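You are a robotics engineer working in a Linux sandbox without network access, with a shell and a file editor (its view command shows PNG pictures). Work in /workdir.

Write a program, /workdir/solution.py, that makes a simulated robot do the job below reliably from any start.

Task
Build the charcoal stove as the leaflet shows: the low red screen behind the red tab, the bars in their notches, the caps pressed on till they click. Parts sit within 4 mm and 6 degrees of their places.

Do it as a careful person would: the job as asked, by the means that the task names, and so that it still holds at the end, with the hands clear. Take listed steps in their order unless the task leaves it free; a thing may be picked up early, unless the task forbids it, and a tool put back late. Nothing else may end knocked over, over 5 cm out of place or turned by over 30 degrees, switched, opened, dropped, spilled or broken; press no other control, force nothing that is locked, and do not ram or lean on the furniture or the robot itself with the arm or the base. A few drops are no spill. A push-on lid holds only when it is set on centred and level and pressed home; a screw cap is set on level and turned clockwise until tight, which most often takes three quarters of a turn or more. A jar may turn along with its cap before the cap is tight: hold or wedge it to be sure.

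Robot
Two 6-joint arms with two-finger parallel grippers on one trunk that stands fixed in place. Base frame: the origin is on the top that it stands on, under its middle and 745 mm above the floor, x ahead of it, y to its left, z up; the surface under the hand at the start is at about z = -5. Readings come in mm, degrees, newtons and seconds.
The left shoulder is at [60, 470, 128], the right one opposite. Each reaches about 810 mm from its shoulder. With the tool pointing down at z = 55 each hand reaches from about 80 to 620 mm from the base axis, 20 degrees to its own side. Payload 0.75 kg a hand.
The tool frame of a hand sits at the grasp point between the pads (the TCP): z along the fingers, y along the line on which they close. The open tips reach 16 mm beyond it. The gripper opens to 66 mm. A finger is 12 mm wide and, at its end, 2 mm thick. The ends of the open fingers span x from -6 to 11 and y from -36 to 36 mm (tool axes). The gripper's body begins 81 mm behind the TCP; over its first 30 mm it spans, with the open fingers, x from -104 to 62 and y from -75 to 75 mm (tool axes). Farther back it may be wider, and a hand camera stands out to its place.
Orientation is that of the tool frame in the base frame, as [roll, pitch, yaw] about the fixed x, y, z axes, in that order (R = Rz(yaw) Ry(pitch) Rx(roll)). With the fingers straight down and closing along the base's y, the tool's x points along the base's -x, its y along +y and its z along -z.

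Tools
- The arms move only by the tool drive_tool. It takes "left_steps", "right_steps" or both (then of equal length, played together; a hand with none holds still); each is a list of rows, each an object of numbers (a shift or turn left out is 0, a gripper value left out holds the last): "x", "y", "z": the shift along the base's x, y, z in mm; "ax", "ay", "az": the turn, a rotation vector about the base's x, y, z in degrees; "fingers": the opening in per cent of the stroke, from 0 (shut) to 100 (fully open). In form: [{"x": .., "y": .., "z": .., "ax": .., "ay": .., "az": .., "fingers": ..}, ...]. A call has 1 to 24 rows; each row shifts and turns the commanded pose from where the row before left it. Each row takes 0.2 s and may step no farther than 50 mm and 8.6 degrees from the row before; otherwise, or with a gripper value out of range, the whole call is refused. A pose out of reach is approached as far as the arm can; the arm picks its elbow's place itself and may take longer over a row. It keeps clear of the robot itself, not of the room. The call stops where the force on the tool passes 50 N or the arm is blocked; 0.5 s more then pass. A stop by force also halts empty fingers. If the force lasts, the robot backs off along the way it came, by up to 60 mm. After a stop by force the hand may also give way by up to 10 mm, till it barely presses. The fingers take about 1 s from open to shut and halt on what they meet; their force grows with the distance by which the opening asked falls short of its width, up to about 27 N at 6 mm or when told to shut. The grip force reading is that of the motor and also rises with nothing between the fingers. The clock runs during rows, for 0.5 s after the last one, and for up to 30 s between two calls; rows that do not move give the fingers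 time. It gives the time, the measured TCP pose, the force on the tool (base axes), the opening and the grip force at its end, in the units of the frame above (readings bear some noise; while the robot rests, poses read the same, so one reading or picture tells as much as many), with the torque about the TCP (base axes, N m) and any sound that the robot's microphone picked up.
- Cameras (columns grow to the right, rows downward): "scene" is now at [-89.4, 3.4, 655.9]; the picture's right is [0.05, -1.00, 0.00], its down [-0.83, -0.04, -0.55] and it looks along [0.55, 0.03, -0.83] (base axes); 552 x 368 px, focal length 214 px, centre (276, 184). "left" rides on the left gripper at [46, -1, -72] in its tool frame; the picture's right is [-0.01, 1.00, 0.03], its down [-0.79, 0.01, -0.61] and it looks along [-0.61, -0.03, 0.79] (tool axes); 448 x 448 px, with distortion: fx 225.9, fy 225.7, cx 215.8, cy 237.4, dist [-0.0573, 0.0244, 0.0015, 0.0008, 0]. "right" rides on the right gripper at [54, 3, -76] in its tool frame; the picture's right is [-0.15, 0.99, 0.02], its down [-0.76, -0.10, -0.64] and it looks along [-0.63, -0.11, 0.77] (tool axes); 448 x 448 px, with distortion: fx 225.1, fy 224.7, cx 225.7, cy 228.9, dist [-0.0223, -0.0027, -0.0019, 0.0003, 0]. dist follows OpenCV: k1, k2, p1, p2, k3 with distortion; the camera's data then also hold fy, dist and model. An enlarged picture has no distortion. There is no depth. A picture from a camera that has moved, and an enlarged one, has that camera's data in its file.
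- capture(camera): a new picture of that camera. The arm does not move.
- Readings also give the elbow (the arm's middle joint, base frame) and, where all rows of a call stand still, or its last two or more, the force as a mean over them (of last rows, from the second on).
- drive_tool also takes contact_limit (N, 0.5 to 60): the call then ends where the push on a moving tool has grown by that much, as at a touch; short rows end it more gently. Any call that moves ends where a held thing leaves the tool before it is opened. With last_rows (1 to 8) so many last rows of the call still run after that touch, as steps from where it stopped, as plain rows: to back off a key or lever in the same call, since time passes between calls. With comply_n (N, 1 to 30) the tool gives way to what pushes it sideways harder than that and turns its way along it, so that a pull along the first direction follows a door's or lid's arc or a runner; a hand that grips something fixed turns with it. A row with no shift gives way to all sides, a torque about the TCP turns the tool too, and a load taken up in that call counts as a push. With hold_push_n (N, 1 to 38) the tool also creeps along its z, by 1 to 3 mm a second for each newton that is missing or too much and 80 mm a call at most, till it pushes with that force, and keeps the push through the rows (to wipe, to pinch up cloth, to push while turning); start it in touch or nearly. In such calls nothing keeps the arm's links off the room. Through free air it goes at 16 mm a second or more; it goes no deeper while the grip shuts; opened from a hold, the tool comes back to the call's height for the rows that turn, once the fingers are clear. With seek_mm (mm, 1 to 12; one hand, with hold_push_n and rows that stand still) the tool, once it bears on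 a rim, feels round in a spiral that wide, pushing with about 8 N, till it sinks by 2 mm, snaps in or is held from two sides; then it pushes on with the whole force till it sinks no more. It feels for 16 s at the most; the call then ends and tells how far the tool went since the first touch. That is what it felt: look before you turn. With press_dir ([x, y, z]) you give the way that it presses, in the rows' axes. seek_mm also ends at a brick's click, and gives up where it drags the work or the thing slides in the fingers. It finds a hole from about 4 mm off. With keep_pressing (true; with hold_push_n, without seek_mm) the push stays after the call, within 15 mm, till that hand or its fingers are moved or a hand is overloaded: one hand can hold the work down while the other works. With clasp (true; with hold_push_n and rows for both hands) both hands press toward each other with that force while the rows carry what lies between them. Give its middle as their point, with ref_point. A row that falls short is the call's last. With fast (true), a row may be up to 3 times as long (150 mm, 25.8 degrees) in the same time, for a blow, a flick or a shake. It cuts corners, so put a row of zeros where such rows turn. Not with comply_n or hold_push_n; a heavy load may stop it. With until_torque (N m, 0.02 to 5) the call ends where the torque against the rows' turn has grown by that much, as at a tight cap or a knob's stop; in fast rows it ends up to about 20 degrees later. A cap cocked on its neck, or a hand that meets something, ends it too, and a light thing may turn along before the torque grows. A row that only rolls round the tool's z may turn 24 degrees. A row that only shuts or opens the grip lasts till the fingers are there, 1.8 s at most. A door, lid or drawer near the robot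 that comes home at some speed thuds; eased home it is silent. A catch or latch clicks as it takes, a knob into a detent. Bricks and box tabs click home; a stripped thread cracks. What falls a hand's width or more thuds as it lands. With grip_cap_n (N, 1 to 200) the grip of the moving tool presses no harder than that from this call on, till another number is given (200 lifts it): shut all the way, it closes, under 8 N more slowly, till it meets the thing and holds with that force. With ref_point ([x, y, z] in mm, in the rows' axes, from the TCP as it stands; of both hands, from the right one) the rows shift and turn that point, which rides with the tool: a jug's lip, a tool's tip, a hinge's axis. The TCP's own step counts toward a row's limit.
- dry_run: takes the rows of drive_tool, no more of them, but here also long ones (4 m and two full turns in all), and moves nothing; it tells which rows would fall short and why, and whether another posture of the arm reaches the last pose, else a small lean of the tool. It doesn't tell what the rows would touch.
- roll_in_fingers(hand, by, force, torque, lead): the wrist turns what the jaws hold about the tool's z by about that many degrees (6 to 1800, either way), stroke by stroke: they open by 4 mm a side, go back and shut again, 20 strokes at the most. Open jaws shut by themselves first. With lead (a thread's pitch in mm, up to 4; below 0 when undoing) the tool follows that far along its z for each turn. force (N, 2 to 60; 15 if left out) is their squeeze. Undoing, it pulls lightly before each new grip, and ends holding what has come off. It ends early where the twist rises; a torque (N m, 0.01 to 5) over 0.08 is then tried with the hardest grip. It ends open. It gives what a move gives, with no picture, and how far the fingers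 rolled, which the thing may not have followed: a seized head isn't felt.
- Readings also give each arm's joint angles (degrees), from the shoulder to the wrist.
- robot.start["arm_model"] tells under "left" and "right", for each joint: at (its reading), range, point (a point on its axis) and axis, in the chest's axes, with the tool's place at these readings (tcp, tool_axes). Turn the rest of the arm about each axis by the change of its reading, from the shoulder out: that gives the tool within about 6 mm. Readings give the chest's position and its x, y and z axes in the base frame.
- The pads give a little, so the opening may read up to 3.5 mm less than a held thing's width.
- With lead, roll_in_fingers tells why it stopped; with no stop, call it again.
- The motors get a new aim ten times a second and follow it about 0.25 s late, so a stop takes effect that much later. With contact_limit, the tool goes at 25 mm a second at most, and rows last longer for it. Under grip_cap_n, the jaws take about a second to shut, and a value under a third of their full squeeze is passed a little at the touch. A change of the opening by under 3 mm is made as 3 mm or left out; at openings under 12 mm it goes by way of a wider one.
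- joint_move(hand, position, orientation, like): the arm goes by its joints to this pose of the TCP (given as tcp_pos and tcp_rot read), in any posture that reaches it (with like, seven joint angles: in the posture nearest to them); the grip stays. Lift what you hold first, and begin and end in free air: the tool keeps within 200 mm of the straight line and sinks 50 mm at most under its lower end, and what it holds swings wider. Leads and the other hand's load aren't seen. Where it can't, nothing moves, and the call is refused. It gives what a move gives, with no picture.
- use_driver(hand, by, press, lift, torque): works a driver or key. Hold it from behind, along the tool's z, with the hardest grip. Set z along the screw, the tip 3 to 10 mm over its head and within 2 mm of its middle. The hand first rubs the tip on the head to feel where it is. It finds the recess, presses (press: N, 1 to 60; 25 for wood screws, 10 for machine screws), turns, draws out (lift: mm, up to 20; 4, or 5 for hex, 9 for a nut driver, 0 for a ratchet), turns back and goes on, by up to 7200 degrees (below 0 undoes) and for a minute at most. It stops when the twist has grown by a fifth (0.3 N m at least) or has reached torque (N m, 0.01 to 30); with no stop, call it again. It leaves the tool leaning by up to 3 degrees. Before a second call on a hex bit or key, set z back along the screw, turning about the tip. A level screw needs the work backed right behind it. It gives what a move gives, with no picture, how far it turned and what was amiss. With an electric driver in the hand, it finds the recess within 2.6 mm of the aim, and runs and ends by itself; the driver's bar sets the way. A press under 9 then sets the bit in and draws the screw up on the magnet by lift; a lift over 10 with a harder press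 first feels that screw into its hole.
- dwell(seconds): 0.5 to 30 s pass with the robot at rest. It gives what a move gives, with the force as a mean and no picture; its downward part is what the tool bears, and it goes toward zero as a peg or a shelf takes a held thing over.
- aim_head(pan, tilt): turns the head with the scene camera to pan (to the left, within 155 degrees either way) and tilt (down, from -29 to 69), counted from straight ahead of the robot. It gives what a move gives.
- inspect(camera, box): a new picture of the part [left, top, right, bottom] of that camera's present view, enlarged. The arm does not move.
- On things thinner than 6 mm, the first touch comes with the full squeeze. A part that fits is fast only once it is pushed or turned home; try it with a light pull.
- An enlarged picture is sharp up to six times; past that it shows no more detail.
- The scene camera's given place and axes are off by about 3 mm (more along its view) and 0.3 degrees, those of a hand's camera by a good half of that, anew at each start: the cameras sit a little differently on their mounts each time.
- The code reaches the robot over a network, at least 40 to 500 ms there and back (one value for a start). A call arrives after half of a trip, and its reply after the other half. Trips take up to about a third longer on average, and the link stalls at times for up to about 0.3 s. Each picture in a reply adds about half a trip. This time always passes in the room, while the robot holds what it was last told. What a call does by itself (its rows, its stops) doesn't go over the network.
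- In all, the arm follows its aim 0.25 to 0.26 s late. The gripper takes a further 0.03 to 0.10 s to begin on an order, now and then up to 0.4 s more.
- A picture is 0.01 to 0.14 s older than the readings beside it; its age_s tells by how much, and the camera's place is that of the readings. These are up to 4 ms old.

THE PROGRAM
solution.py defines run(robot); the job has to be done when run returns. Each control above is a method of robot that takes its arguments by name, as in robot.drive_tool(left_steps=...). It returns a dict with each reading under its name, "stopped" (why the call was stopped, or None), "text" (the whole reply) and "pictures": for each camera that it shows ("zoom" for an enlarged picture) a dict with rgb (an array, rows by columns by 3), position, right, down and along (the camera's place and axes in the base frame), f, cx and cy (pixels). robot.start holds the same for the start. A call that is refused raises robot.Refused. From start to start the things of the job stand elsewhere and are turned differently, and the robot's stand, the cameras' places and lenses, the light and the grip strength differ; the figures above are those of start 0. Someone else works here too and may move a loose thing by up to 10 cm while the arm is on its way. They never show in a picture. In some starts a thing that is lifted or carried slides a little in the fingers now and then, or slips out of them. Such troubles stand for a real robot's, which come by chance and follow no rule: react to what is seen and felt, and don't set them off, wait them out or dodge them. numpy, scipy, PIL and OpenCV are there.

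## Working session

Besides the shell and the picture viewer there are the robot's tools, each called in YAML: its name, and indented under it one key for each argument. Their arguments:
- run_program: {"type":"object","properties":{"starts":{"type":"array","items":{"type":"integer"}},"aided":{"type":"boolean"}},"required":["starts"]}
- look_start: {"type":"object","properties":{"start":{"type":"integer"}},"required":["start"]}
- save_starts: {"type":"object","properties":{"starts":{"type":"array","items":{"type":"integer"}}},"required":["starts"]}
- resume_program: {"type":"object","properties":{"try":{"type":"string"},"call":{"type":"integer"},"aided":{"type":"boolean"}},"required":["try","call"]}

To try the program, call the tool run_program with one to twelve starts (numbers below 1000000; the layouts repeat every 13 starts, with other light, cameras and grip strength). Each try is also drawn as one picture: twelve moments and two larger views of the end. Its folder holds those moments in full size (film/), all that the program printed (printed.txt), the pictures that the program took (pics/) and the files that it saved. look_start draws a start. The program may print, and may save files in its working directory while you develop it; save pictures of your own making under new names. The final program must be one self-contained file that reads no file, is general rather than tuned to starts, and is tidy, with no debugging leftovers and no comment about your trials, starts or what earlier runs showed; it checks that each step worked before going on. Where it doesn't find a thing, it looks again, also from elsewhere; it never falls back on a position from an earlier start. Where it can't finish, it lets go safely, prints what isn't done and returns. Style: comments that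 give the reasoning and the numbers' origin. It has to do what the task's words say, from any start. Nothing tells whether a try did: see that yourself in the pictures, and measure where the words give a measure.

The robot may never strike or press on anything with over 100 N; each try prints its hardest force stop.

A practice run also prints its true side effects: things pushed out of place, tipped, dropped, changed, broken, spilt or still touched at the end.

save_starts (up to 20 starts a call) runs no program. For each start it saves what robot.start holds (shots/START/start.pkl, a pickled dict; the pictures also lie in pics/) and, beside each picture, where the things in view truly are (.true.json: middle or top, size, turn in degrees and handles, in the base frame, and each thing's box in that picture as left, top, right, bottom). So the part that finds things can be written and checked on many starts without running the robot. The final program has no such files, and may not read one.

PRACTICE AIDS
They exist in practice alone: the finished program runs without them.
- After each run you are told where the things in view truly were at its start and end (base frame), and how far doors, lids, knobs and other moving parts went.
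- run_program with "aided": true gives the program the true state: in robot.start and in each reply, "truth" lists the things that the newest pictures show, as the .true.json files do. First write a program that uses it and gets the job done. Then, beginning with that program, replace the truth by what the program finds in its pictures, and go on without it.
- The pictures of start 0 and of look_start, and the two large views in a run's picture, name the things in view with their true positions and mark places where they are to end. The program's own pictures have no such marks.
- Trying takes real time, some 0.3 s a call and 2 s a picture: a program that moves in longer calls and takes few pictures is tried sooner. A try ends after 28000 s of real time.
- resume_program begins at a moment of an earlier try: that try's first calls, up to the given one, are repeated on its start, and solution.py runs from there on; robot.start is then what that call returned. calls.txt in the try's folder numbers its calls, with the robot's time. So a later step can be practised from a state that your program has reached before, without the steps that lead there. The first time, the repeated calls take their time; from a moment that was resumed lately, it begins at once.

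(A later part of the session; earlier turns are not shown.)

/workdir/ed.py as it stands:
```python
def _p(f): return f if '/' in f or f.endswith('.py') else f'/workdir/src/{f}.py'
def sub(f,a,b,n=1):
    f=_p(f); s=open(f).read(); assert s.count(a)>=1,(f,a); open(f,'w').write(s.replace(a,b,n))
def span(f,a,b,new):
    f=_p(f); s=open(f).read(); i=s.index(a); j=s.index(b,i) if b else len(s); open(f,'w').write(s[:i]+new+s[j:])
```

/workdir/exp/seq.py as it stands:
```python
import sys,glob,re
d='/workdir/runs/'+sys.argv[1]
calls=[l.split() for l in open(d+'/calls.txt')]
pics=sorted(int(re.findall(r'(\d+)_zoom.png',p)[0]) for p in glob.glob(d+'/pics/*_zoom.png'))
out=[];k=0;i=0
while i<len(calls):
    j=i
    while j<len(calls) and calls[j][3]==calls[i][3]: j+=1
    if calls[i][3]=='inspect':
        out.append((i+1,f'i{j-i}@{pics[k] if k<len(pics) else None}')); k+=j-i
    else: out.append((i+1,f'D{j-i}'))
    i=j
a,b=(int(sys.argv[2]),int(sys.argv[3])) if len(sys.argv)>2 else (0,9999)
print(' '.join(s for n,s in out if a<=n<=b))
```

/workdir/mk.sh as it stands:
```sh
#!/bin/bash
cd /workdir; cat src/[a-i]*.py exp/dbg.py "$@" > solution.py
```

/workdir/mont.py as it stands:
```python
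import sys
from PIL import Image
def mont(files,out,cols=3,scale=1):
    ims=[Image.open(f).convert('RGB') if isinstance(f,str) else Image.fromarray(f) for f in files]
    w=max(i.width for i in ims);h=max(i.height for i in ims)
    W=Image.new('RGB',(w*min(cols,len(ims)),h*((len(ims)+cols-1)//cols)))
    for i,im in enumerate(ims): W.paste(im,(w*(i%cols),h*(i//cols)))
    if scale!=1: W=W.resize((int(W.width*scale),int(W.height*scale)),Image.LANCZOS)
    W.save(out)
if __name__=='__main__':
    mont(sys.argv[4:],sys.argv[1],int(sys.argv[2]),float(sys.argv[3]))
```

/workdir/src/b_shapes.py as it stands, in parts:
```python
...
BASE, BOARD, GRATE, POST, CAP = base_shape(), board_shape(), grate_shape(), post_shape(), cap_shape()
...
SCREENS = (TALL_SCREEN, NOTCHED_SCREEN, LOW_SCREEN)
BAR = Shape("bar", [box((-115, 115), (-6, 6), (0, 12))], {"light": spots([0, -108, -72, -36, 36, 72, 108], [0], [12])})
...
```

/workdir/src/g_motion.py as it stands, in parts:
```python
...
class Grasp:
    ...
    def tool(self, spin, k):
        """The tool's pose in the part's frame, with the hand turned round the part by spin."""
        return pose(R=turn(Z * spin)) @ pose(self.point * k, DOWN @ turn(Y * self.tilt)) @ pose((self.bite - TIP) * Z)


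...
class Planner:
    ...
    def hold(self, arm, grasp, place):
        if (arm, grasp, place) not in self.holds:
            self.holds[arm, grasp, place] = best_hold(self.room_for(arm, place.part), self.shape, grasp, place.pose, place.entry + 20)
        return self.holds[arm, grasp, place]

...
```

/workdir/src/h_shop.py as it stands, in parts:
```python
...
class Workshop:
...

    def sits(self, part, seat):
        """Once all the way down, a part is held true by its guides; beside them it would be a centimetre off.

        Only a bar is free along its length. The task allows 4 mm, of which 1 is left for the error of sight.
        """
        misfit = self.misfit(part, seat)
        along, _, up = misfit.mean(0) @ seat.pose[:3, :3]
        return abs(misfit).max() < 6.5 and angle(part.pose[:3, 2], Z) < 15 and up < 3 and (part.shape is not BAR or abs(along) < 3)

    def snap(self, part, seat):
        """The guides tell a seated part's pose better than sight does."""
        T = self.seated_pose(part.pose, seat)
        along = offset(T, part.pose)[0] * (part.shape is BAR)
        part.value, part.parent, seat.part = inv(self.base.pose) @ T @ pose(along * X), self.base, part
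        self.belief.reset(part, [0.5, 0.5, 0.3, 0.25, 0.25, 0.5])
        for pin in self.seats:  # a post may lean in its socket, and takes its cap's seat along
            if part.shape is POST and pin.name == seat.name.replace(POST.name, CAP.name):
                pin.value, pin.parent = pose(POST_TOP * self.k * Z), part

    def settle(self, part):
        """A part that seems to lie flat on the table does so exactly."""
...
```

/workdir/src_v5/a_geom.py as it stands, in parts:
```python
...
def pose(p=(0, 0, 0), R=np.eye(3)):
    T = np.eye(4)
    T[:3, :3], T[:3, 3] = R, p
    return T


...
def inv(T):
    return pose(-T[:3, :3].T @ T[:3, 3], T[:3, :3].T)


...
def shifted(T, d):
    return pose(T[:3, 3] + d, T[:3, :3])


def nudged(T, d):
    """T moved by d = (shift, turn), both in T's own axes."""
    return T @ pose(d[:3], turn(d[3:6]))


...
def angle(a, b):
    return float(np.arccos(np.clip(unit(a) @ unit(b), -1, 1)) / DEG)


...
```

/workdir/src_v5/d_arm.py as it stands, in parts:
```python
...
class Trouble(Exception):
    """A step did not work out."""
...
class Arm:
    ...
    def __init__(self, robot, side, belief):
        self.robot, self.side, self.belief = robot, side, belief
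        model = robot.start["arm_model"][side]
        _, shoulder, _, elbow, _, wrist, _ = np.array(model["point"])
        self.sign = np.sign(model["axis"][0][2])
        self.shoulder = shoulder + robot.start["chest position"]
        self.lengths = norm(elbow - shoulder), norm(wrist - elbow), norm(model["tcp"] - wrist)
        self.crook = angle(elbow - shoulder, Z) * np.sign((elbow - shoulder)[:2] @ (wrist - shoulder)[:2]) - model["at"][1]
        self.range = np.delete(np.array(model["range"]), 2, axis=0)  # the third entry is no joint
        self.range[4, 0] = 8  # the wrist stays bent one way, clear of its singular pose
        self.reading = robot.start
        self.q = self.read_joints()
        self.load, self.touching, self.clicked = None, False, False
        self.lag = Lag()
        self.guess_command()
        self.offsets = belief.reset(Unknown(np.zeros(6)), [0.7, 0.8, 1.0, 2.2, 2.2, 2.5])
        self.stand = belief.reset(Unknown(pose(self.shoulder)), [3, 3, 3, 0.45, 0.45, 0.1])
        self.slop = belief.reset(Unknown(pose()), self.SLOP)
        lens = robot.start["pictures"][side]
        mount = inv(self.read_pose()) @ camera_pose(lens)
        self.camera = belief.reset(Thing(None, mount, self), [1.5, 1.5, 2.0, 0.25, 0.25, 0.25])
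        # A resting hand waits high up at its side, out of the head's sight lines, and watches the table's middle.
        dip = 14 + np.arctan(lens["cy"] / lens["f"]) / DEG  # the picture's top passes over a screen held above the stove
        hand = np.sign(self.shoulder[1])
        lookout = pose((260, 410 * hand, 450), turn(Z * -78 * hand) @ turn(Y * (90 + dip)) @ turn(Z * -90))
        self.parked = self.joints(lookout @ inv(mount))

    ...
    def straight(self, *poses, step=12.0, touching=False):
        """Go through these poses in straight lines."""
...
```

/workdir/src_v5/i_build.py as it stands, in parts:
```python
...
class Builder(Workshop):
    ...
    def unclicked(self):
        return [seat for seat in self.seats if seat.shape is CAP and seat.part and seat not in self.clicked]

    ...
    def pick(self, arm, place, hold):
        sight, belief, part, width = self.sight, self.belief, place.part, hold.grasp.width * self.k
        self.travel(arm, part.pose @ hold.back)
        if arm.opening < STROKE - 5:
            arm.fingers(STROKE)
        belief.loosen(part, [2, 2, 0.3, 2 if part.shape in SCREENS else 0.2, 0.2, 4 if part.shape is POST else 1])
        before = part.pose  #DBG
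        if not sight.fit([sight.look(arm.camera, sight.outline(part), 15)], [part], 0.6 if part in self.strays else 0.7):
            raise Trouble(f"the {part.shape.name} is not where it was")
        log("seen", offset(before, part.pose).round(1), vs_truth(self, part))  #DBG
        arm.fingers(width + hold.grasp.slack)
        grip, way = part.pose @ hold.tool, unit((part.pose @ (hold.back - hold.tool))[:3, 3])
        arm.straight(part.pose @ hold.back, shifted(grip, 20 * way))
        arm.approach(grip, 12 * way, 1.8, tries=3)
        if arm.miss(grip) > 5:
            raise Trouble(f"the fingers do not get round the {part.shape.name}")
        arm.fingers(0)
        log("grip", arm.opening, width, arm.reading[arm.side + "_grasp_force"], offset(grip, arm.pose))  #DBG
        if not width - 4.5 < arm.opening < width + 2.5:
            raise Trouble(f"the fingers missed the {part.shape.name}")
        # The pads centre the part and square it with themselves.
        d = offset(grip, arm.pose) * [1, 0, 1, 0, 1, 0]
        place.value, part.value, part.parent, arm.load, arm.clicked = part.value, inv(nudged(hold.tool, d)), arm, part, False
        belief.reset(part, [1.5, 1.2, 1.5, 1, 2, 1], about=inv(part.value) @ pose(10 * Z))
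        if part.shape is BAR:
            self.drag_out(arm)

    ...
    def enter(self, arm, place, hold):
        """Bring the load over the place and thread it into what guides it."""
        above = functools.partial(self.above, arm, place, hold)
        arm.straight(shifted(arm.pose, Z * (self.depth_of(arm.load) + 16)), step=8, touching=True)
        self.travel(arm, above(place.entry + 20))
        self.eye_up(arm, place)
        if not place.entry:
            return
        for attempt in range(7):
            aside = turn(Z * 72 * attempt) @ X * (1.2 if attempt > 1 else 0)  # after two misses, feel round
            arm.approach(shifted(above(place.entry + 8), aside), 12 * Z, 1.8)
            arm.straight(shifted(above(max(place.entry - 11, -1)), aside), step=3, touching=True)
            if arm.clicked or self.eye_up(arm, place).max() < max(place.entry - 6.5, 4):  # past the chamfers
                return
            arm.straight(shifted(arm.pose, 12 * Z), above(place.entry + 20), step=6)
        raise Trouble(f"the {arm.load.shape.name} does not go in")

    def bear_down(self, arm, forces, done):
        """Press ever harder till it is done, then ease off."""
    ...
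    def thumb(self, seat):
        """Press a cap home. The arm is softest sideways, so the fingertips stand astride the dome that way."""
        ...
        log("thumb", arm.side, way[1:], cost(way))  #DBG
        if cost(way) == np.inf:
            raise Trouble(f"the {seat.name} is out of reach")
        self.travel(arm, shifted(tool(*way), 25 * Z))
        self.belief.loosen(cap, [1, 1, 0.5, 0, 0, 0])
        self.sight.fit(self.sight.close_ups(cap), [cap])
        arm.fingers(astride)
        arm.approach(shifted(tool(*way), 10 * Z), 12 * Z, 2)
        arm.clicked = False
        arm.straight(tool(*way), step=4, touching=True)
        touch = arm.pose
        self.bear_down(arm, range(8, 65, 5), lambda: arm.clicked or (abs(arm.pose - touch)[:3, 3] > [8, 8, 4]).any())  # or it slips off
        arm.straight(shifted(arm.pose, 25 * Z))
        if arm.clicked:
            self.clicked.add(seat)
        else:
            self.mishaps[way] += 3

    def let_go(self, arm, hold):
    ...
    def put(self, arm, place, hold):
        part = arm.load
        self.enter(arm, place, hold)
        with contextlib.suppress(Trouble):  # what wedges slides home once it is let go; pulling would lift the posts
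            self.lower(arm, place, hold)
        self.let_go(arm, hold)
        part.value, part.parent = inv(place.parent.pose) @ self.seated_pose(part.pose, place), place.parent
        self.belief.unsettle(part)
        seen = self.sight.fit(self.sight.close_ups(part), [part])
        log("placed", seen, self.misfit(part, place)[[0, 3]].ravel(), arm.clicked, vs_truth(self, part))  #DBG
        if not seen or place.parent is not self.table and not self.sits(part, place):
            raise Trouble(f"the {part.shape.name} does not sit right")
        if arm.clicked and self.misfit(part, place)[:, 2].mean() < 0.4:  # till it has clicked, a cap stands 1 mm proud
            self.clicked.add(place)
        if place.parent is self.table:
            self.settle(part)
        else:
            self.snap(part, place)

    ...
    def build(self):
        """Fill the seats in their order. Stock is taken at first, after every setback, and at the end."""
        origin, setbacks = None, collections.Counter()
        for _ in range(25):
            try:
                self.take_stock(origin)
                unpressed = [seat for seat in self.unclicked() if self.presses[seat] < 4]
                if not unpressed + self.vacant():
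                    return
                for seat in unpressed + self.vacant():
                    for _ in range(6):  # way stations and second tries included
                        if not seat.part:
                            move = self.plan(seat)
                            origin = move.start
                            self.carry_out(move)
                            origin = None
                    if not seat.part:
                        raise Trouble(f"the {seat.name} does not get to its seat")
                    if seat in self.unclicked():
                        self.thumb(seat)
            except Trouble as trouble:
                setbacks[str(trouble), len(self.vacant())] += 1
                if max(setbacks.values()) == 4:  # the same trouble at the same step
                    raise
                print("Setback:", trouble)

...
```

View /tmp/a.png

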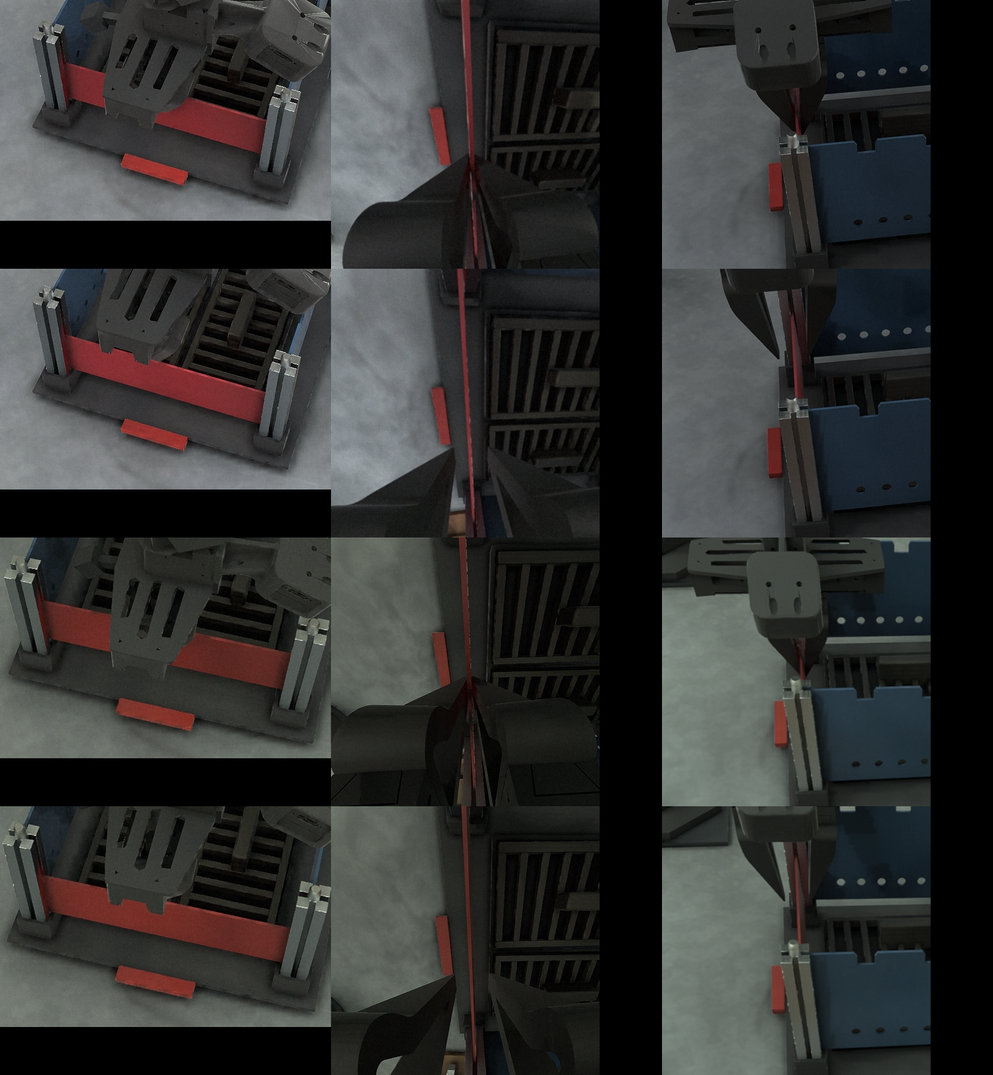

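```bash
cd /workdir && for f in runs/02[678]_*/log.txt; do awk '/plan front low screen -> front low/{p=1} p&&/placed/{print FILENAME, $0; p=0}' $f; done | sed 's/runs.//; s/.log.txt//' | cut -c1-150; grep -h "stock low screen" runs/028*/log.txt | cut -c1-130 | tail -12
```

```text
026_start38 [532] placed 0.99 [1.4 1.2 0.2 1.3 1.2 0.5] False est-true [2.3 2.3 -1.] yaw -0.2 tilt 0.1/0
026_start39 [477] placed 0.99 [0.5 1.5 0.6 0.3 1.5 0.3] False est-true [-3.2 4.2 -0.3] yaw 0.1 tilt 0.1/0
026_start40 [491] placed 0.9 [-0.1 1.1 0.5 -0.9 1. 0.3] False est-true [-0.4 1.8 -1.] yaw -0.1 tilt 0.2/0
026_start41 [524] placed 0.94 [-0. 0.5 0.8 -0.2 0.5 0.7] False est-true [-3. -2. 0.5] yaw 0.0 tilt 0.4/0
026_start42 [723] placed 0.94 [0.6 -3.2 0.4 -0.3 -3.2 0.6] False est-true [3.7 -3.7 0.4] yaw -0.2 tilt 0.2/0
026_start43 [521] placed 0.95 [0.9 -0.2 0.3 0.3 -0.2 0.4] False est-true [-0.6 -2.3 -1.4] yaw -0.0 tilt 0.3/0
026_start45 [553] placed 0.94 [-0.3 -1.6 0.4 0.4 -1.7 0.9] False est-true [-5.2 -8.3 0.9] yaw -0.2 tilt 0.2/0
026_start46 [533] placed 0.95 [0.2 0.2 0.4 -0.1 0.1 0.8] False est-true [-0.2 -1. 1.7] yaw 0.3 tilt 0.3/0
026_start47 [600] placed 0.96 [0.1 -0.8 0.8 0.6 -0.8 0.6] False est-true [-1.1 1.6 0.1] yaw 0.4 tilt 0.1/0
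026_start48 [617] placed 0.95 [1.3 -1.9 0.1 0.4 -1.9 0.8] False est-true [2.3 0.3 1.3] yaw -0.3 tilt 0.4/0
026_start49 [541] placed 0.93 [-0.5 1.6 1. -1.2 1.6 0.2] False est-true [4.3 -0.3 -0.5] yaw -0.8 tilt 0.3/0
027_start50 [477] placed 0.98 [1. 0.3 0.4 1.2 0.3 0.2] False est-true [-3.3 -0.4 0.6] yaw -0.3 tilt 0.1/0
027_start51 [510] placed 0.93 [0.1 2.9 0.1 -0.3 3. 0.3] False est-true [3.8 6.4 -0.1] yaw 0.2 tilt 0.1/0
027_start52 [559] placed 0.99 [0.6 1.7 0.4 1.2 1.7 0.1] False est-true [-4.1 7.3 -0.9] yaw 0.1 tilt 0.1/0
027_start53 [508] placed 0.95 [0.8 -0.4 0.7 0.9 -0.3 0.5] False est-true [1.9 -1.3 -0.5] yaw 0.1 tilt 0.2/0
027_start54 [512] placed 0.94 [0.1 0.5 1. 0.8 0.5 0.5] False est-true [-1.9 1.5 0.3] yaw -0.4 tilt 0.2/0
027_start55 [538] placed 0.91 [0.1 1.8 0.8 0.7 1.8 0.9] False est-true [-1.6 2.3 0.4] yaw -0.5 tilt 0.3/0
027_start56 [488] placed 0.95 [-0.4 0.3 0.5 -0.1 0.3 0.3] False est-true [-3.5 1.6 -0.9] yaw 0.7 tilt 0.2/0
027_start57 [478] placed 0.94 [-0.5 0.7 0.4 0.4 0.7 0.6] False est-true [-2.2 2.8 -0.1] yaw -0.3 tilt 0.3/0
027_start58 [553] placed 0.96 [1.1 -0. 0.3 0.5 0. 1.2] False est-true [-2.7 -4. 1.] yaw -0.6 tilt 0.4/0
027_start59 [526] placed 0.96 [0.4 -0.2 0.5 0.3 -0.3 0.] False est-true [-3.7 -2.3 0.6] yaw 0.4 tilt 0.2/0
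027_start60 [476] placed 0.95 [0.2 0.3 0.1 0.2 0.3 0.8] False est-true [-1.3 1.8 0.2] yaw 0.7 tilt 0.2/0
027_start61 [558] placed 0.91 [1.2 -1.3 0.7 0.6 -1.3 0.6] False est-true [3.4 2.7 1.6] yaw 0.0 tilt 2.2/2
028_start62 [505] placed 0.92 [-0.1 0.3 0.6 -0.6 0.3 0.7] False est-true [5.1 1.9 -1.3] yaw -0.4 tilt 0.3/0
028_start63 [444] placed 0.95 [0.9 -0.3 0.6 1.3 -0.3 0.5] False est-true [-1.7 1.3 -0.5] yaw 0.8 tilt 0.2/0
028_start64 [470] placed 0.94 [0.7 0.4 0.4 -0.2 0.5 0.6] False est-true [3.2 1.8 -1.2] yaw -0.6 tilt 0.2/0
028_start65 [441] placed 0.86 [1. 2.2 0.5 1.1 2.2 0.2] False est-true [-1.4 3.8 -1.1] yaw 0.1 tilt 1.9/2
028_start66 [469] placed 0.95 [0.5 2.1 0.4 0.6 2.1 0.2] False est-true [-3.9 1.8 -0.2] yaw -0.2 tilt 0.1/0
028_start67 [442] placed 0.97 [0.2 2.1 0.5 -0.7 2. 0.8] False est-true [-5.3 0.5 0.5] yaw 0.2 tilt 0.3/0
028_start68 [447] placed 0.92 [0.4 2.6 1. 0.8 2.6 0.8] False est-true [-0.8 1.3 0.2] yaw -0.5 tilt 0.2/0
028_start69 [449] placed 0.93 [0.7 -0.7 1. 0.9 -0.7 0.8] False est-true [-4.6 -1. -1.3] yaw 0.6 tilt 0.4/0
[87] stock low screen [475.6 377.8 6.6] 748 0.88 0.0 est-true [-1.6 1.7 -1.4] yaw -0.0 tilt 1.7/0
[692] stock low screen [245.6 88.6 35.9] 1001 0.78 0.0 est-true [-1.5 0.7 -1.] yaw -0.3 tilt 0.2/2
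[829] stock low screen [246.1 88.6 36.1] 863 0.82 0.0 est-true [-1.8 1.6 -0.9] yaw 0.0 tilt 0.4/0
[87] stock low screen [430.6 464.1 5.5] 974 0.78 0.0 est-true [-1.9 -1.1 -0.2] yaw 0.1 tilt 1.2/0
[115] stock low screen [430.6 464.1 5.5] 947 0.83 0.0 est-true [-1.9 -1.1 -0.1] yaw 0.1 tilt 1.2/0
[844] stock low screen [250.2 92.9 34.7] 886 0.77 0.0 est-true [-3.7 -0.1 0.] yaw -0.2 tilt 0.4/0
[87] stock low screen [420. 551.8 8.2] 868 0.86 0.0 est-true [-6.1 -0.9 0.6] yaw 0.3 tilt 2.1/0
[754] stock low screen [253.3 244.5 37.6] 1041 0.98 0.0 est-true [-5.5 -0.5 -0.] yaw 0.2 tilt 0.5/0
[87] stock low screen [448.1 454.9 6.2] 750 0.88 0.0 est-true [1.6 -3.1 -0.2] yaw -0.2 tilt 1.3/0
[884] stock low screen [252.2 105.9 34.9] 936 0.83 0.0 est-true [-0.6 -3.1 -0.5] yaw -0.7 tilt 0.4/0
[88] stock low screen [467. 577.3 10.5] 722 0.78 0.0 est-true [-6.4 -0.9 -1.9] yaw 1.1 tilt 1.2/0
[719] stock low screen [256.3 240.6 42.5] 879 0.54 0.92 est-true [-5.3 -0.1 0.1] yaw 0.6 tilt 1.1/0
```

```bash
cd /workdir && for s in 70 71 72 73 74 79; do echo $s; python3 exp/seq.py 029_start$s 100 2000 | grep -o "\(i[0-9]*@[0-9]* D[0-9]* \)\{2\}i[0-9][0-9][0-9]*@[0-9]*\( D[0-9]* i[0-9]*@[0-9]*\)\{0,3\}"; done
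```

```text
70
i3@479 D5 i1@488 D11 i23@500 D2 i1@526 D6 i3@533 D2 i3@538
i3@647 D5 i1@656 D5 i23@662 D2 i1@688 D8 i3@697 D1 i3@701
i3@903 D1 i3@907 D17 i20@928
71
i3@698 D13 i1@714 D5 i23@721 D2 i1@746 D7 i3@754 D1 i3@758
i3@840 D5 i3@849 D13 i20@865
72
i3@723 D16 i1@742 D4 i23@747 D2 i1@773 D6 i3@780 D1 i3@784
i3@870 D1 i3@874 D14 i20@892
73
i3@783 D7 i1@793 D6 i56@801 D2 i4@859 D2 i3@865 D17 i1@886
i3@924 D5 i3@932 D3 i20@938 D1 i3@959 D19 i20@982 D2 i3@1004
74
i3@782 D14 i1@799 D4 i23@805 D2 i1@830 D11 i23@842 D2 i1@868
i3@892 D1 i3@896 D14 i20@914
79
i3@512 D5 i1@520 D5 i23@527 D2 i1@552 D6 i3@560 D5 i3@568
i3@878 D1 i3@882 D11 i20@896
```

```bash
cd /workdir && R=runs/029_start; python3 mont.py /tmp/a.png 4 0.5 ${R}70/pics/656_zoom.png ${R}70/pics/688_zoom.png ${R}71/pics/714_zoom.png ${R}71/pics/746_zoom.png ${R}72/pics/742_zoom.png ${R}72/pics/773_zoom.png ${R}74/pics/799_zoom.png ${R}74/pics/830_zoom.png ${R}73/pics/793_zoom.png ${R}73/pics/801_zoom.png ${R}73/pics/859_zoom.png ${R}73/pics/860_zoom.png; python3 mont.py /tmp/b.png 9 0.25 $(for i in $(seq 821 856); do echo ${R}73/pics/${i}_zoom.png; done)
```

```text
(no output)
```

View /tmp/a.png

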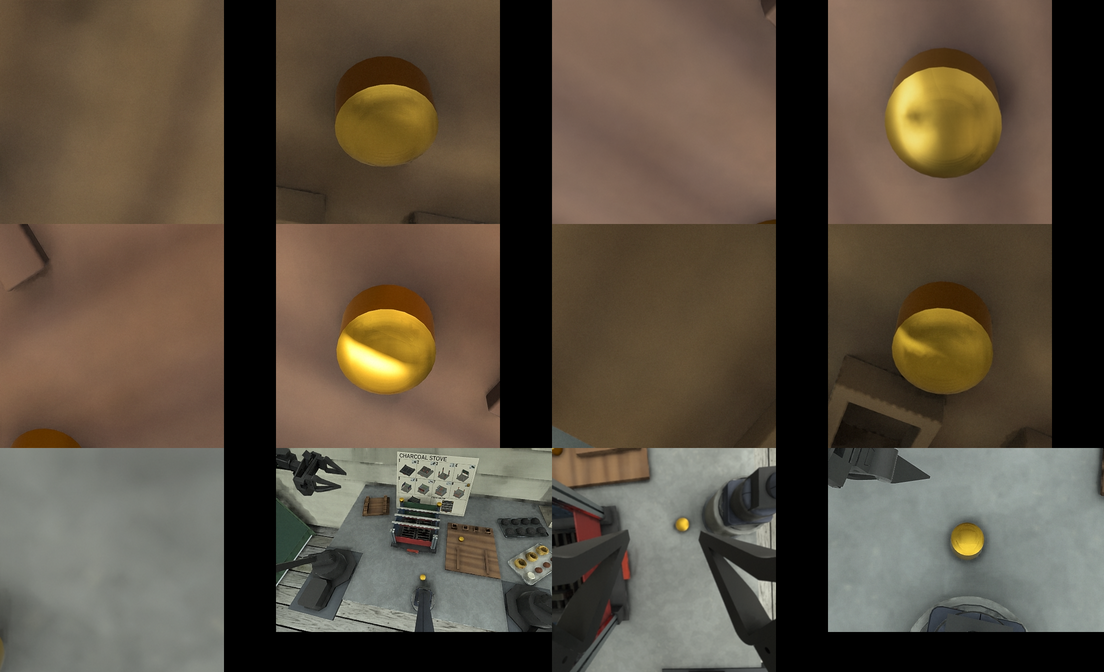

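View /tmp/b.png

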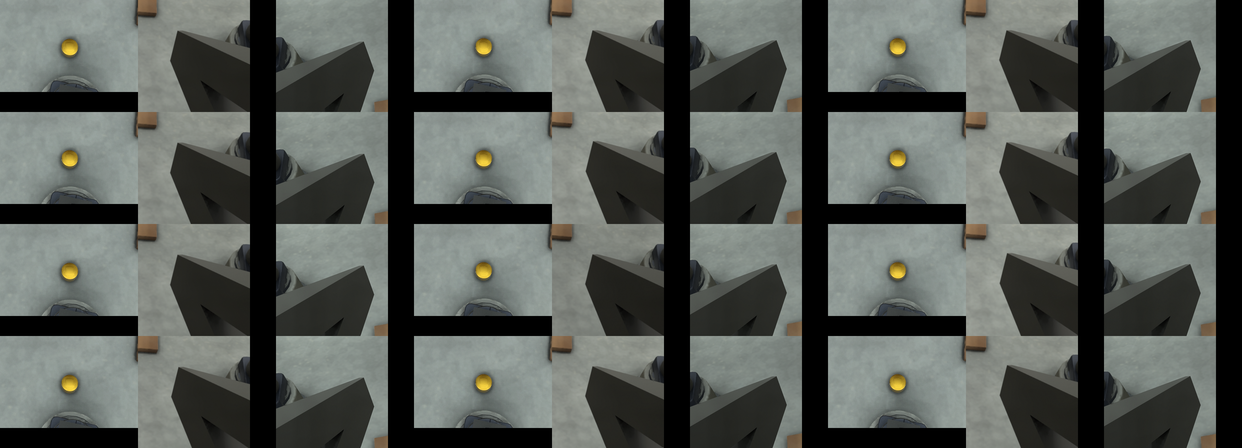

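```bash
cd /workdir && cat > /tmp/e1.py <<'EOF'
from ed import *
span('h_shop','    def sits(self','    def snap(self','''    def sits(self, part, seat):
        """Once all the way down, a part is held true by its guides; beside them it would be a centimetre off.

        Only a bar is free along its length: the task allows 4 mm, of which 1 is left for
        the error of sight. A screen's ends are hidden in the grooves, which fix it that way.
        """
        misfit = self.misfit(part, seat) @ seat.pose[:3, :3]
        along = 3 if part.shape is BAR else 20 if part.shape in SCREENS else 6.5
        return (abs(misfit) < [along, 6.5, 6.5]).all() and misfit[:, 2].mean() < 3 and angle(part.pose[:3, 2], Z) < 15

''')
sub('d_arm','self.load, self.touching, self.clicked = None, False, False','self.load, self.sound, self.touching = None, None, False')
sub('d_arm','''            for sound in re.findall(r"\\b(snap|click|pop)", self.reading["text"].partition("heard:")[2]):
                self.clicked = sound != "pop"  # a cap pops as it is pulled loose again
''','''            for sound in re.findall(r"\\b(snap|click|pop)", self.reading["text"].partition("heard:")[2]):
                self.sound = sound
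''')
sub('i_build','arm.load, arm.clicked = part.value, inv(nudged(hold.tool, d)), arm, part, False','arm.load, arm.sound = part.value, inv(nudged(hold.tool, d)), arm, part, None')
sub('i_build','if arm.clicked or self.eye_up','if arm.sound or self.eye_up')
sub('i_build','''        arm.clicked = False
        arm.straight(tool(*way), step=4, touching=True)
        touch = arm.pose
        self.bear_down(arm, range(8, 65, 5), lambda: arm.clicked or (abs(arm.pose - touch)[:3, 3] > [8, 8, 4]).any())  # or it slips off
        arm.straight(shifted(arm.pose, 25 * Z))
        if arm.clicked:
            self.clicked.add(seat)
        else:
            self.mishaps[way] += 3
''','''        arm.sound = None
        arm.straight(tool(*way), step=4, touching=True)
        touch = arm.pose
        forces = range(8, 25 if seat in self.clicked else 65, 5)  # one that clicked as it was set on is only made sure of
        self.bear_down(arm, forces, lambda: arm.sound or (abs(arm.pose - touch)[:3, 3] > [8, 8, 4]).any())  # or it slips off
        arm.straight(shifted(arm.pose, 25 * Z))
        self.note_sound(arm, seat)
        self.mishaps[way] += 3 * (seat not in self.clicked)

    def note_sound(self, arm, seat):
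        """A cap clicks as it goes home, and pops if it is pulled loose again."""
        if arm.sound == "pop":
            self.clicked.discard(seat)
        elif arm.sound:
            self.clicked.add(seat)
''')
sub('i_build','''        if arm.clicked and self.misfit(part, place)[:, 2].mean() < 0.4:  # till it has clicked, a cap stands 1 mm proud
            self.clicked.add(place)
''','''        self.note_sound(arm, place)
''')
sub('i_build','ravel(), arm.clicked,','ravel(), arm.sound,')
sub('i_build','''                    if seat in self.unclicked():
                        self.thumb(seat)''','''                    if seat.shape is CAP:
                        self.thumb(seat)''')
EOF
PYTHONPATH=. python3 /tmp/e1.py; grep -n "clicked" src/*.py exp/dbg.py exp/inject.py; cat exp/inject.py; grep -B3 -A12 "pop" runs/027_start51/log.txt | cut -c1-170 | head -60
```

```text
src/i_build.py:11:        self.clicked = set()  # the seats of the caps that were heard to click
src/i_build.py:16:        return [seat for seat in self.seats if not (seat.part or seat in self.clicked or self.shut_in(seat))]
src/i_build.py:18:    def unclicked(self):
src/i_build.py:19:        return [seat for seat in self.seats if seat.shape is CAP and seat.part and seat not in self.clicked]
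src/i_build.py:224:        forces = range(8, 25 if seat in self.clicked else 65, 5)  # one that clicked as it was set on is only made sure of
src/i_build.py:228:        self.mishaps[way] += 3 * (seat not in self.clicked)
src/i_build.py:233:            self.clicked.discard(seat)
src/i_build.py:235:            self.clicked.add(seat)
src/i_build.py:303:                unpressed = [seat for seat in self.unclicked() if self.presses[seat] < 4]
src/i_build.py:326:        return [seat.name for seat in self.seats if not seat.part] + [f"{seat.name} (no click heard)" for seat in self.unclicked()]
INJ=dict(rng=np.random.default_rng(),rows=None,quota={'cap':4,'bar':3,'grate':2},p=0.7)
_drive,_pick=Arm.drive,Builder.pick
def _pick2(self,arm,place,hold):
    _pick(self,arm,place,hold); name=arm.load.shape.name; INJ['rows']=None
    if INJ['quota'].get(name,0)>0 and arm.load not in self.strays and INJ['rng'].random()<INJ['p']:
        INJ['quota'][name]-=1; INJ['rows']=int(5+17*INJ['rng'].random()**2)
def _drive2(self,rows):
    n=INJ['rows']
    if not self.load or n is None: return _drive(self,rows)
    if len(rows)<=n: INJ['rows']-=len(rows); return _drive(self,rows)
    INJ['rows']=None; rows=[dict(r) for r in rows[:n+2]]; rows[max(n-1,0)]['fingers']=(self.opening+8)/.66
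    _drive(self,rows); log('INJECT',self.load.shape.name,n,self.load.pose[:3,3]); _drive(self,[{'fingers':0}]); self.guess_command()
    raise Trouble('injected drop')
Arm.drive,Builder.pick=_drive2,_pick2
[1042] mv lP28 n=1 [0.5 0.1 -1.2] err [-0.5 -0.1 1.2] [-0.1 -0.3 -0.] F [-4. 4. 23.] w 22.4
[1043] TEXT ['heard: snap']
[1043] mv lP33 n=1 [0.6 0.2 -0.8] err [-0.6 -0.2 0.8] [-0.1 -0.3 -0.] F [2. -2. 30.] w 22.4
[1044] TEXT ['heard: pop']
[1044] mv lP0 n=1 [0.5 0.6 -1.5] err [-0.5 -0.6 1.5] [-0.1 -0.3 -0.4] F [-4. 5. 5.] w 22.4
[1045] TEXT ['heard: snap']
[1046] mv l n=3 [-0.1 0.1 34.8] err [0.9 -1.1 0.3] [-0.4 -0.4 -0.1] F [0. -0. -6.] w 40.3
[1049] fit#215 cap scene+left+right q=0.98 zz=1.2
[1049] placed 0.98 [0.4 -0.1 0.7 0.4 -0. 0.7] True est-true [2. 3.5 -1.] yaw -40.8 tilt 0.2/0
[1049] plan front right cap -> front right cap right [385. -123. 9.] 2 [0 0 8] -12 0.79
[1051] mv l n=19 [-46.6 166.8 203.6] err [2.3 0.7 6.] [0.2 -0.5 0.5] F [5. -1. 1.] w 40.3
[1054] mv r n=21 [92.6 229.1 -318.4] err [-0.2 -2.1 -0.8] [-0.1 -0. 0.7] F [-6. -8. -0.] w 66.1
[1055] fit#216 cap right q=0.99 zz=0.5
[1055] seen [-0.3 -0.2 0.3 -0.2 0. -0.] est-true [4.4 3.6 -0.1] yaw 16.0 tilt 0.1/0
[1057] mv r n=3 [4.1 5.4 -13.] err [-0.5 -0.9 -0.6] [0.1 0.1 0.2] F [0. 0. 4.] w 40.0
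[1058] mv r n=3 [3.7 3.6 -19.] err [-0.1 -0.3 0.] [-0.2 0.2 0.2] F [-5. -7. 1.] w 40.0
```

```bash
cd /workdir && cat > /tmp/e1.py <<'EOF'
from ed import *
sub('i_build','''        if not seen or place.parent is not self.table and not self.sits(part, place):
            raise Trouble(f"the {part.shape.name} does not sit right")
        self.note_sound(arm, place)
        if place.parent is self.table:
            self.settle(part)
        else:
            self.snap(part, place)
''','''        self.note_sound(arm, place)
        if seen and place.parent is self.table:
            self.settle(part)
        elif seen and self.sits(part, place) or place in self.clicked:
            self.snap(part, place)
        else:
            raise Trouble(f"the {part.shape.name} does not sit right")
''')
EOF
PYTHONPATH=. python3 /tmp/e1.py; sed -i "s/quota={'cap':4,'bar':3,'grate':2},p=0.7/quota={'cap':3,'bar':2,'grate':1,'post':1},p=0.5/" exp/inject.py; grep -h "held thing" -B12 runs/02[5-8]*/log.txt | grep -o "plan [a-z ]*->" | sort | uniq -c; for f in runs/02[3-8]*/log.txt; do awk '/ plan /{p=$0} /STOP.*held thing/{print p}' $f; done | grep -o "plan [a-z ]*->" | awk '{print $(NF-1)}' | sort | uniq -c
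```

```text
      5 plan back bar ->
      1 plan back left cap ->
      1 plan back right post ->
      3 plan front bar ->
      4 plan front left cap ->
      1 plan front low screen ->
      2 plan front right cap ->
      1 plan left grate ->
      2 plan right grate ->
      8 bar
      9 cap
      3 grate
      1 post
      1 screen
```

```bash
cd /workdir && for f in runs/02[3-8]*/log.txt; do awk '/ plan /{p=$0} /STOP.*held thing/{if (p ~ /post|screen/) print FILENAME, p, $1}' $f; done | cut -c1-200
```

```text
runs/026_start48/log.txt [278] plan back right post -> back right post right [454. -386. 1.] 18 [0 0 70] -22 1.76 [290]
runs/028_start64/log.txt [400] plan front low screen -> front low screen left [435. 462. 8.] 16 [0. 0. 28.] 0 0.65 [408]
```

```bash
cd /workdir && awk -F'[][]' '$2>=286 && $2<=330' runs/026_start48/log.txt | grep -v "stock \|fit#" | cut -c1-170 | head -20; echo; awk -F'[][]' '$2>=403 && $2<=440' runs/028_start64/log.txt | grep -v "stock \|fit#" | cut -c1-170 | head -20; for f in runs/02[3-8]*/log.txt; do grep -h "STOP.*held thing" $f; done | grep -o "row [0-9]*" | awk '{print $2}' | sort -n | tr '\n' ' '
```

```text
[286] mv r n=3 [8.2 -1.6 -17.8] err [0.4 -0.3 -2.5] [0.1 0.3 -0.1] F [-2. 0. 3.] w 38.0
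[287] mv r n=5 [-0.4 0.3 2.5] err [1.1 0.9 0.] [-0.2 -0.3 -0.1] F [-0. 1. 3.] w 38.0
[288] grip 20.0 20.43 33.0 [-1. 1. 0.4 0.1 -0.3 -0.1]
[289] mv rT n=5 [-0. 0. 34.] err [0.5 -1.3 2.3] [-0. -0.8 -0.3] F [1. -0. -8.] w 20.0
[290] STOP 482.8 stopped in row 5 (right hand): the held thing left the tool; the commanded pose is now the measured one
[292] mv r n=8 [-37.7 2.6 84.5] err [-2.9 -0.1 -5.8] [-0.1 0.4 0.1] F [2. 0. -5.] w 38.0
[292] PRINT Setback: stopped in row 5 (right hand): the held thing left the tool; the commanded pose is now the measured one
[294] mv r n=16 [-148.9 27. 93.3] err [0.8 2. 0.2] [0.2 -0.5 0.6] F [5. 1. 4.] w 38.0
[315] time 494.0 550.64 67.22
[315] candidate post [453.9 -386.3 65.7] [0. -0. 1.] 1492 0.8
[315] candidate post [455.5 -389.8 60.2] [0.1 -0. -1.] 1381 0.6
[315] candidate post [454.3 -389.4 77.8] [-0.1 0. 1.] 1528 0.56
[315] candidate post [453.5 -376.2 76.4] [0. -0. 1.] 1555 0.6
[315] candidate post [453.8 -385.5 66.] [0. -0. 1.] 1504 0.77
[318] candidate post [454.2 -386.6 65.4] [0. -0. 1.] 3804 0.87
[318] candidate post [454.2 -386.6 59.6] [-0. 0. -1.] 3807 0.86
[318] hunted post [454.2 -386.5 1.2] [0. -0. 1.] est-true [2.2 1.4 -0.4] yaw 0.1 tilt 0.2/0
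[318] plan back right post -> back right post right [454. -386. 1.] 18 [0 0 70] -30 2.13
[320] mv r n=17 [127.7 -26.6 -212.9] err [2.5 -1.1 0.4] [0.3 0.2 -0.5] F [0. 1. 4.] w 66.1
[321] seen [0.4 -0.2 -0.5 0. -0. -0.5] est-true [2.6 1.2 -0.9] yaw -0.4 tilt 0.2/0

[403] seen [0.1 0.2 0.1 -1. 0. -0.4] est-true [4.3 1.6 -2.1] yaw -0.6 tilt 0.0/0
[405] mv l n=4 [-1.9 -0.7 -26.] err [-0. -0.6 0.4] [0.1 -0.1 -0.5] F [0. 0. 3.] w 19.4
[406] mv l n=3 [0. 0.6 -20.4] err [-0.5 -0.4 -0.3] [0.1 -0. -0.2] F [-0. 0. 5.] w 19.4
[407] grip 1.3 1.88 20.7 [0.4 0.4 0.4 -0. -0.1 -0.1]
[408] STOP 626.9 stopped in row 5 (left hand): the held thing left the tool; the commanded pose is now the measured one
[410] mv l n=4 [-0.3 -0.2 47.7] err [-0.9 -0.5 -3.1] [-0.1 0.5 -0.1] F [2. 0. -5.] w 20.0
[410] PRINT Setback: stopped in row 5 (left hand): the held thing left the tool; the commanded pose is now the measured one
[411] mv l n=15 [-164.8 -97.1 264.2] err [-0.3 -0.1 2.6] [-0.1 -0.4 0.] F [6. -0. 4.] w 20.0
[432] time 635.6 618.41 72.79
[432] candidate low screen [434.4 460.5 48.2] [-0. -0. 1.] 740 0.59
[432] candidate low screen [436.3 462.2 31.6] [0. -0. 1.] 727 0.87
[432] candidate low screen [301.4 105.6 61.5] [-0.1 0. 1.] 935 0.62
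[432] candidate low screen [436.7 462.5 31.2] [0. 0. -1.] 724 0.85
[432] candidate low screen [436.7 462.4 31.1] [0. -0. 1.] 721 0.87
[432] candidate low screen [439.4 463.5 31.9] [-0.1 0. 1.] 690 0.72
[432] candidate low screen [436.8 462.4 30.9] [0. 0. -1.] 721 0.83
[432] candidate low screen [436.7 462.2 31.1] [0. 0. -1.] 727 0.85
[435] candidate low screen [435.9 462.2 32.4] [0. -0. 1.] 1849 0.89
[435] candidate low screen [435.9 462.2 32.4] [-0. 0. -1.] 1845 0.86
[435] hunted low screen [435.9 462.2 8.9] [0. -0. 1.] est-true [3.9 1.2 -1.6] yaw -0.5 tilt 0.1/0
1 1 1 3 4 4 4 4 4 4 4 4 5 5 5 5 6 6 8 8 10 19 
```

```bash
cd /workdir && ./mk.sh exp/inject.py && head -1 exp/inject.py && python3 -c "import ast;ast.parse(open('solution.py').read())"; rm -rf runs/028_*/pics runs/029_*/pics; df -h . | tail -1
```

```text
INJ=dict(rng=np.random.default_rng(),rows=None,quota={'cap':3,'bar':2,'grate':1,'post':1},p=0.5)
/dev/vda        252G   29G   53G  36% /
```

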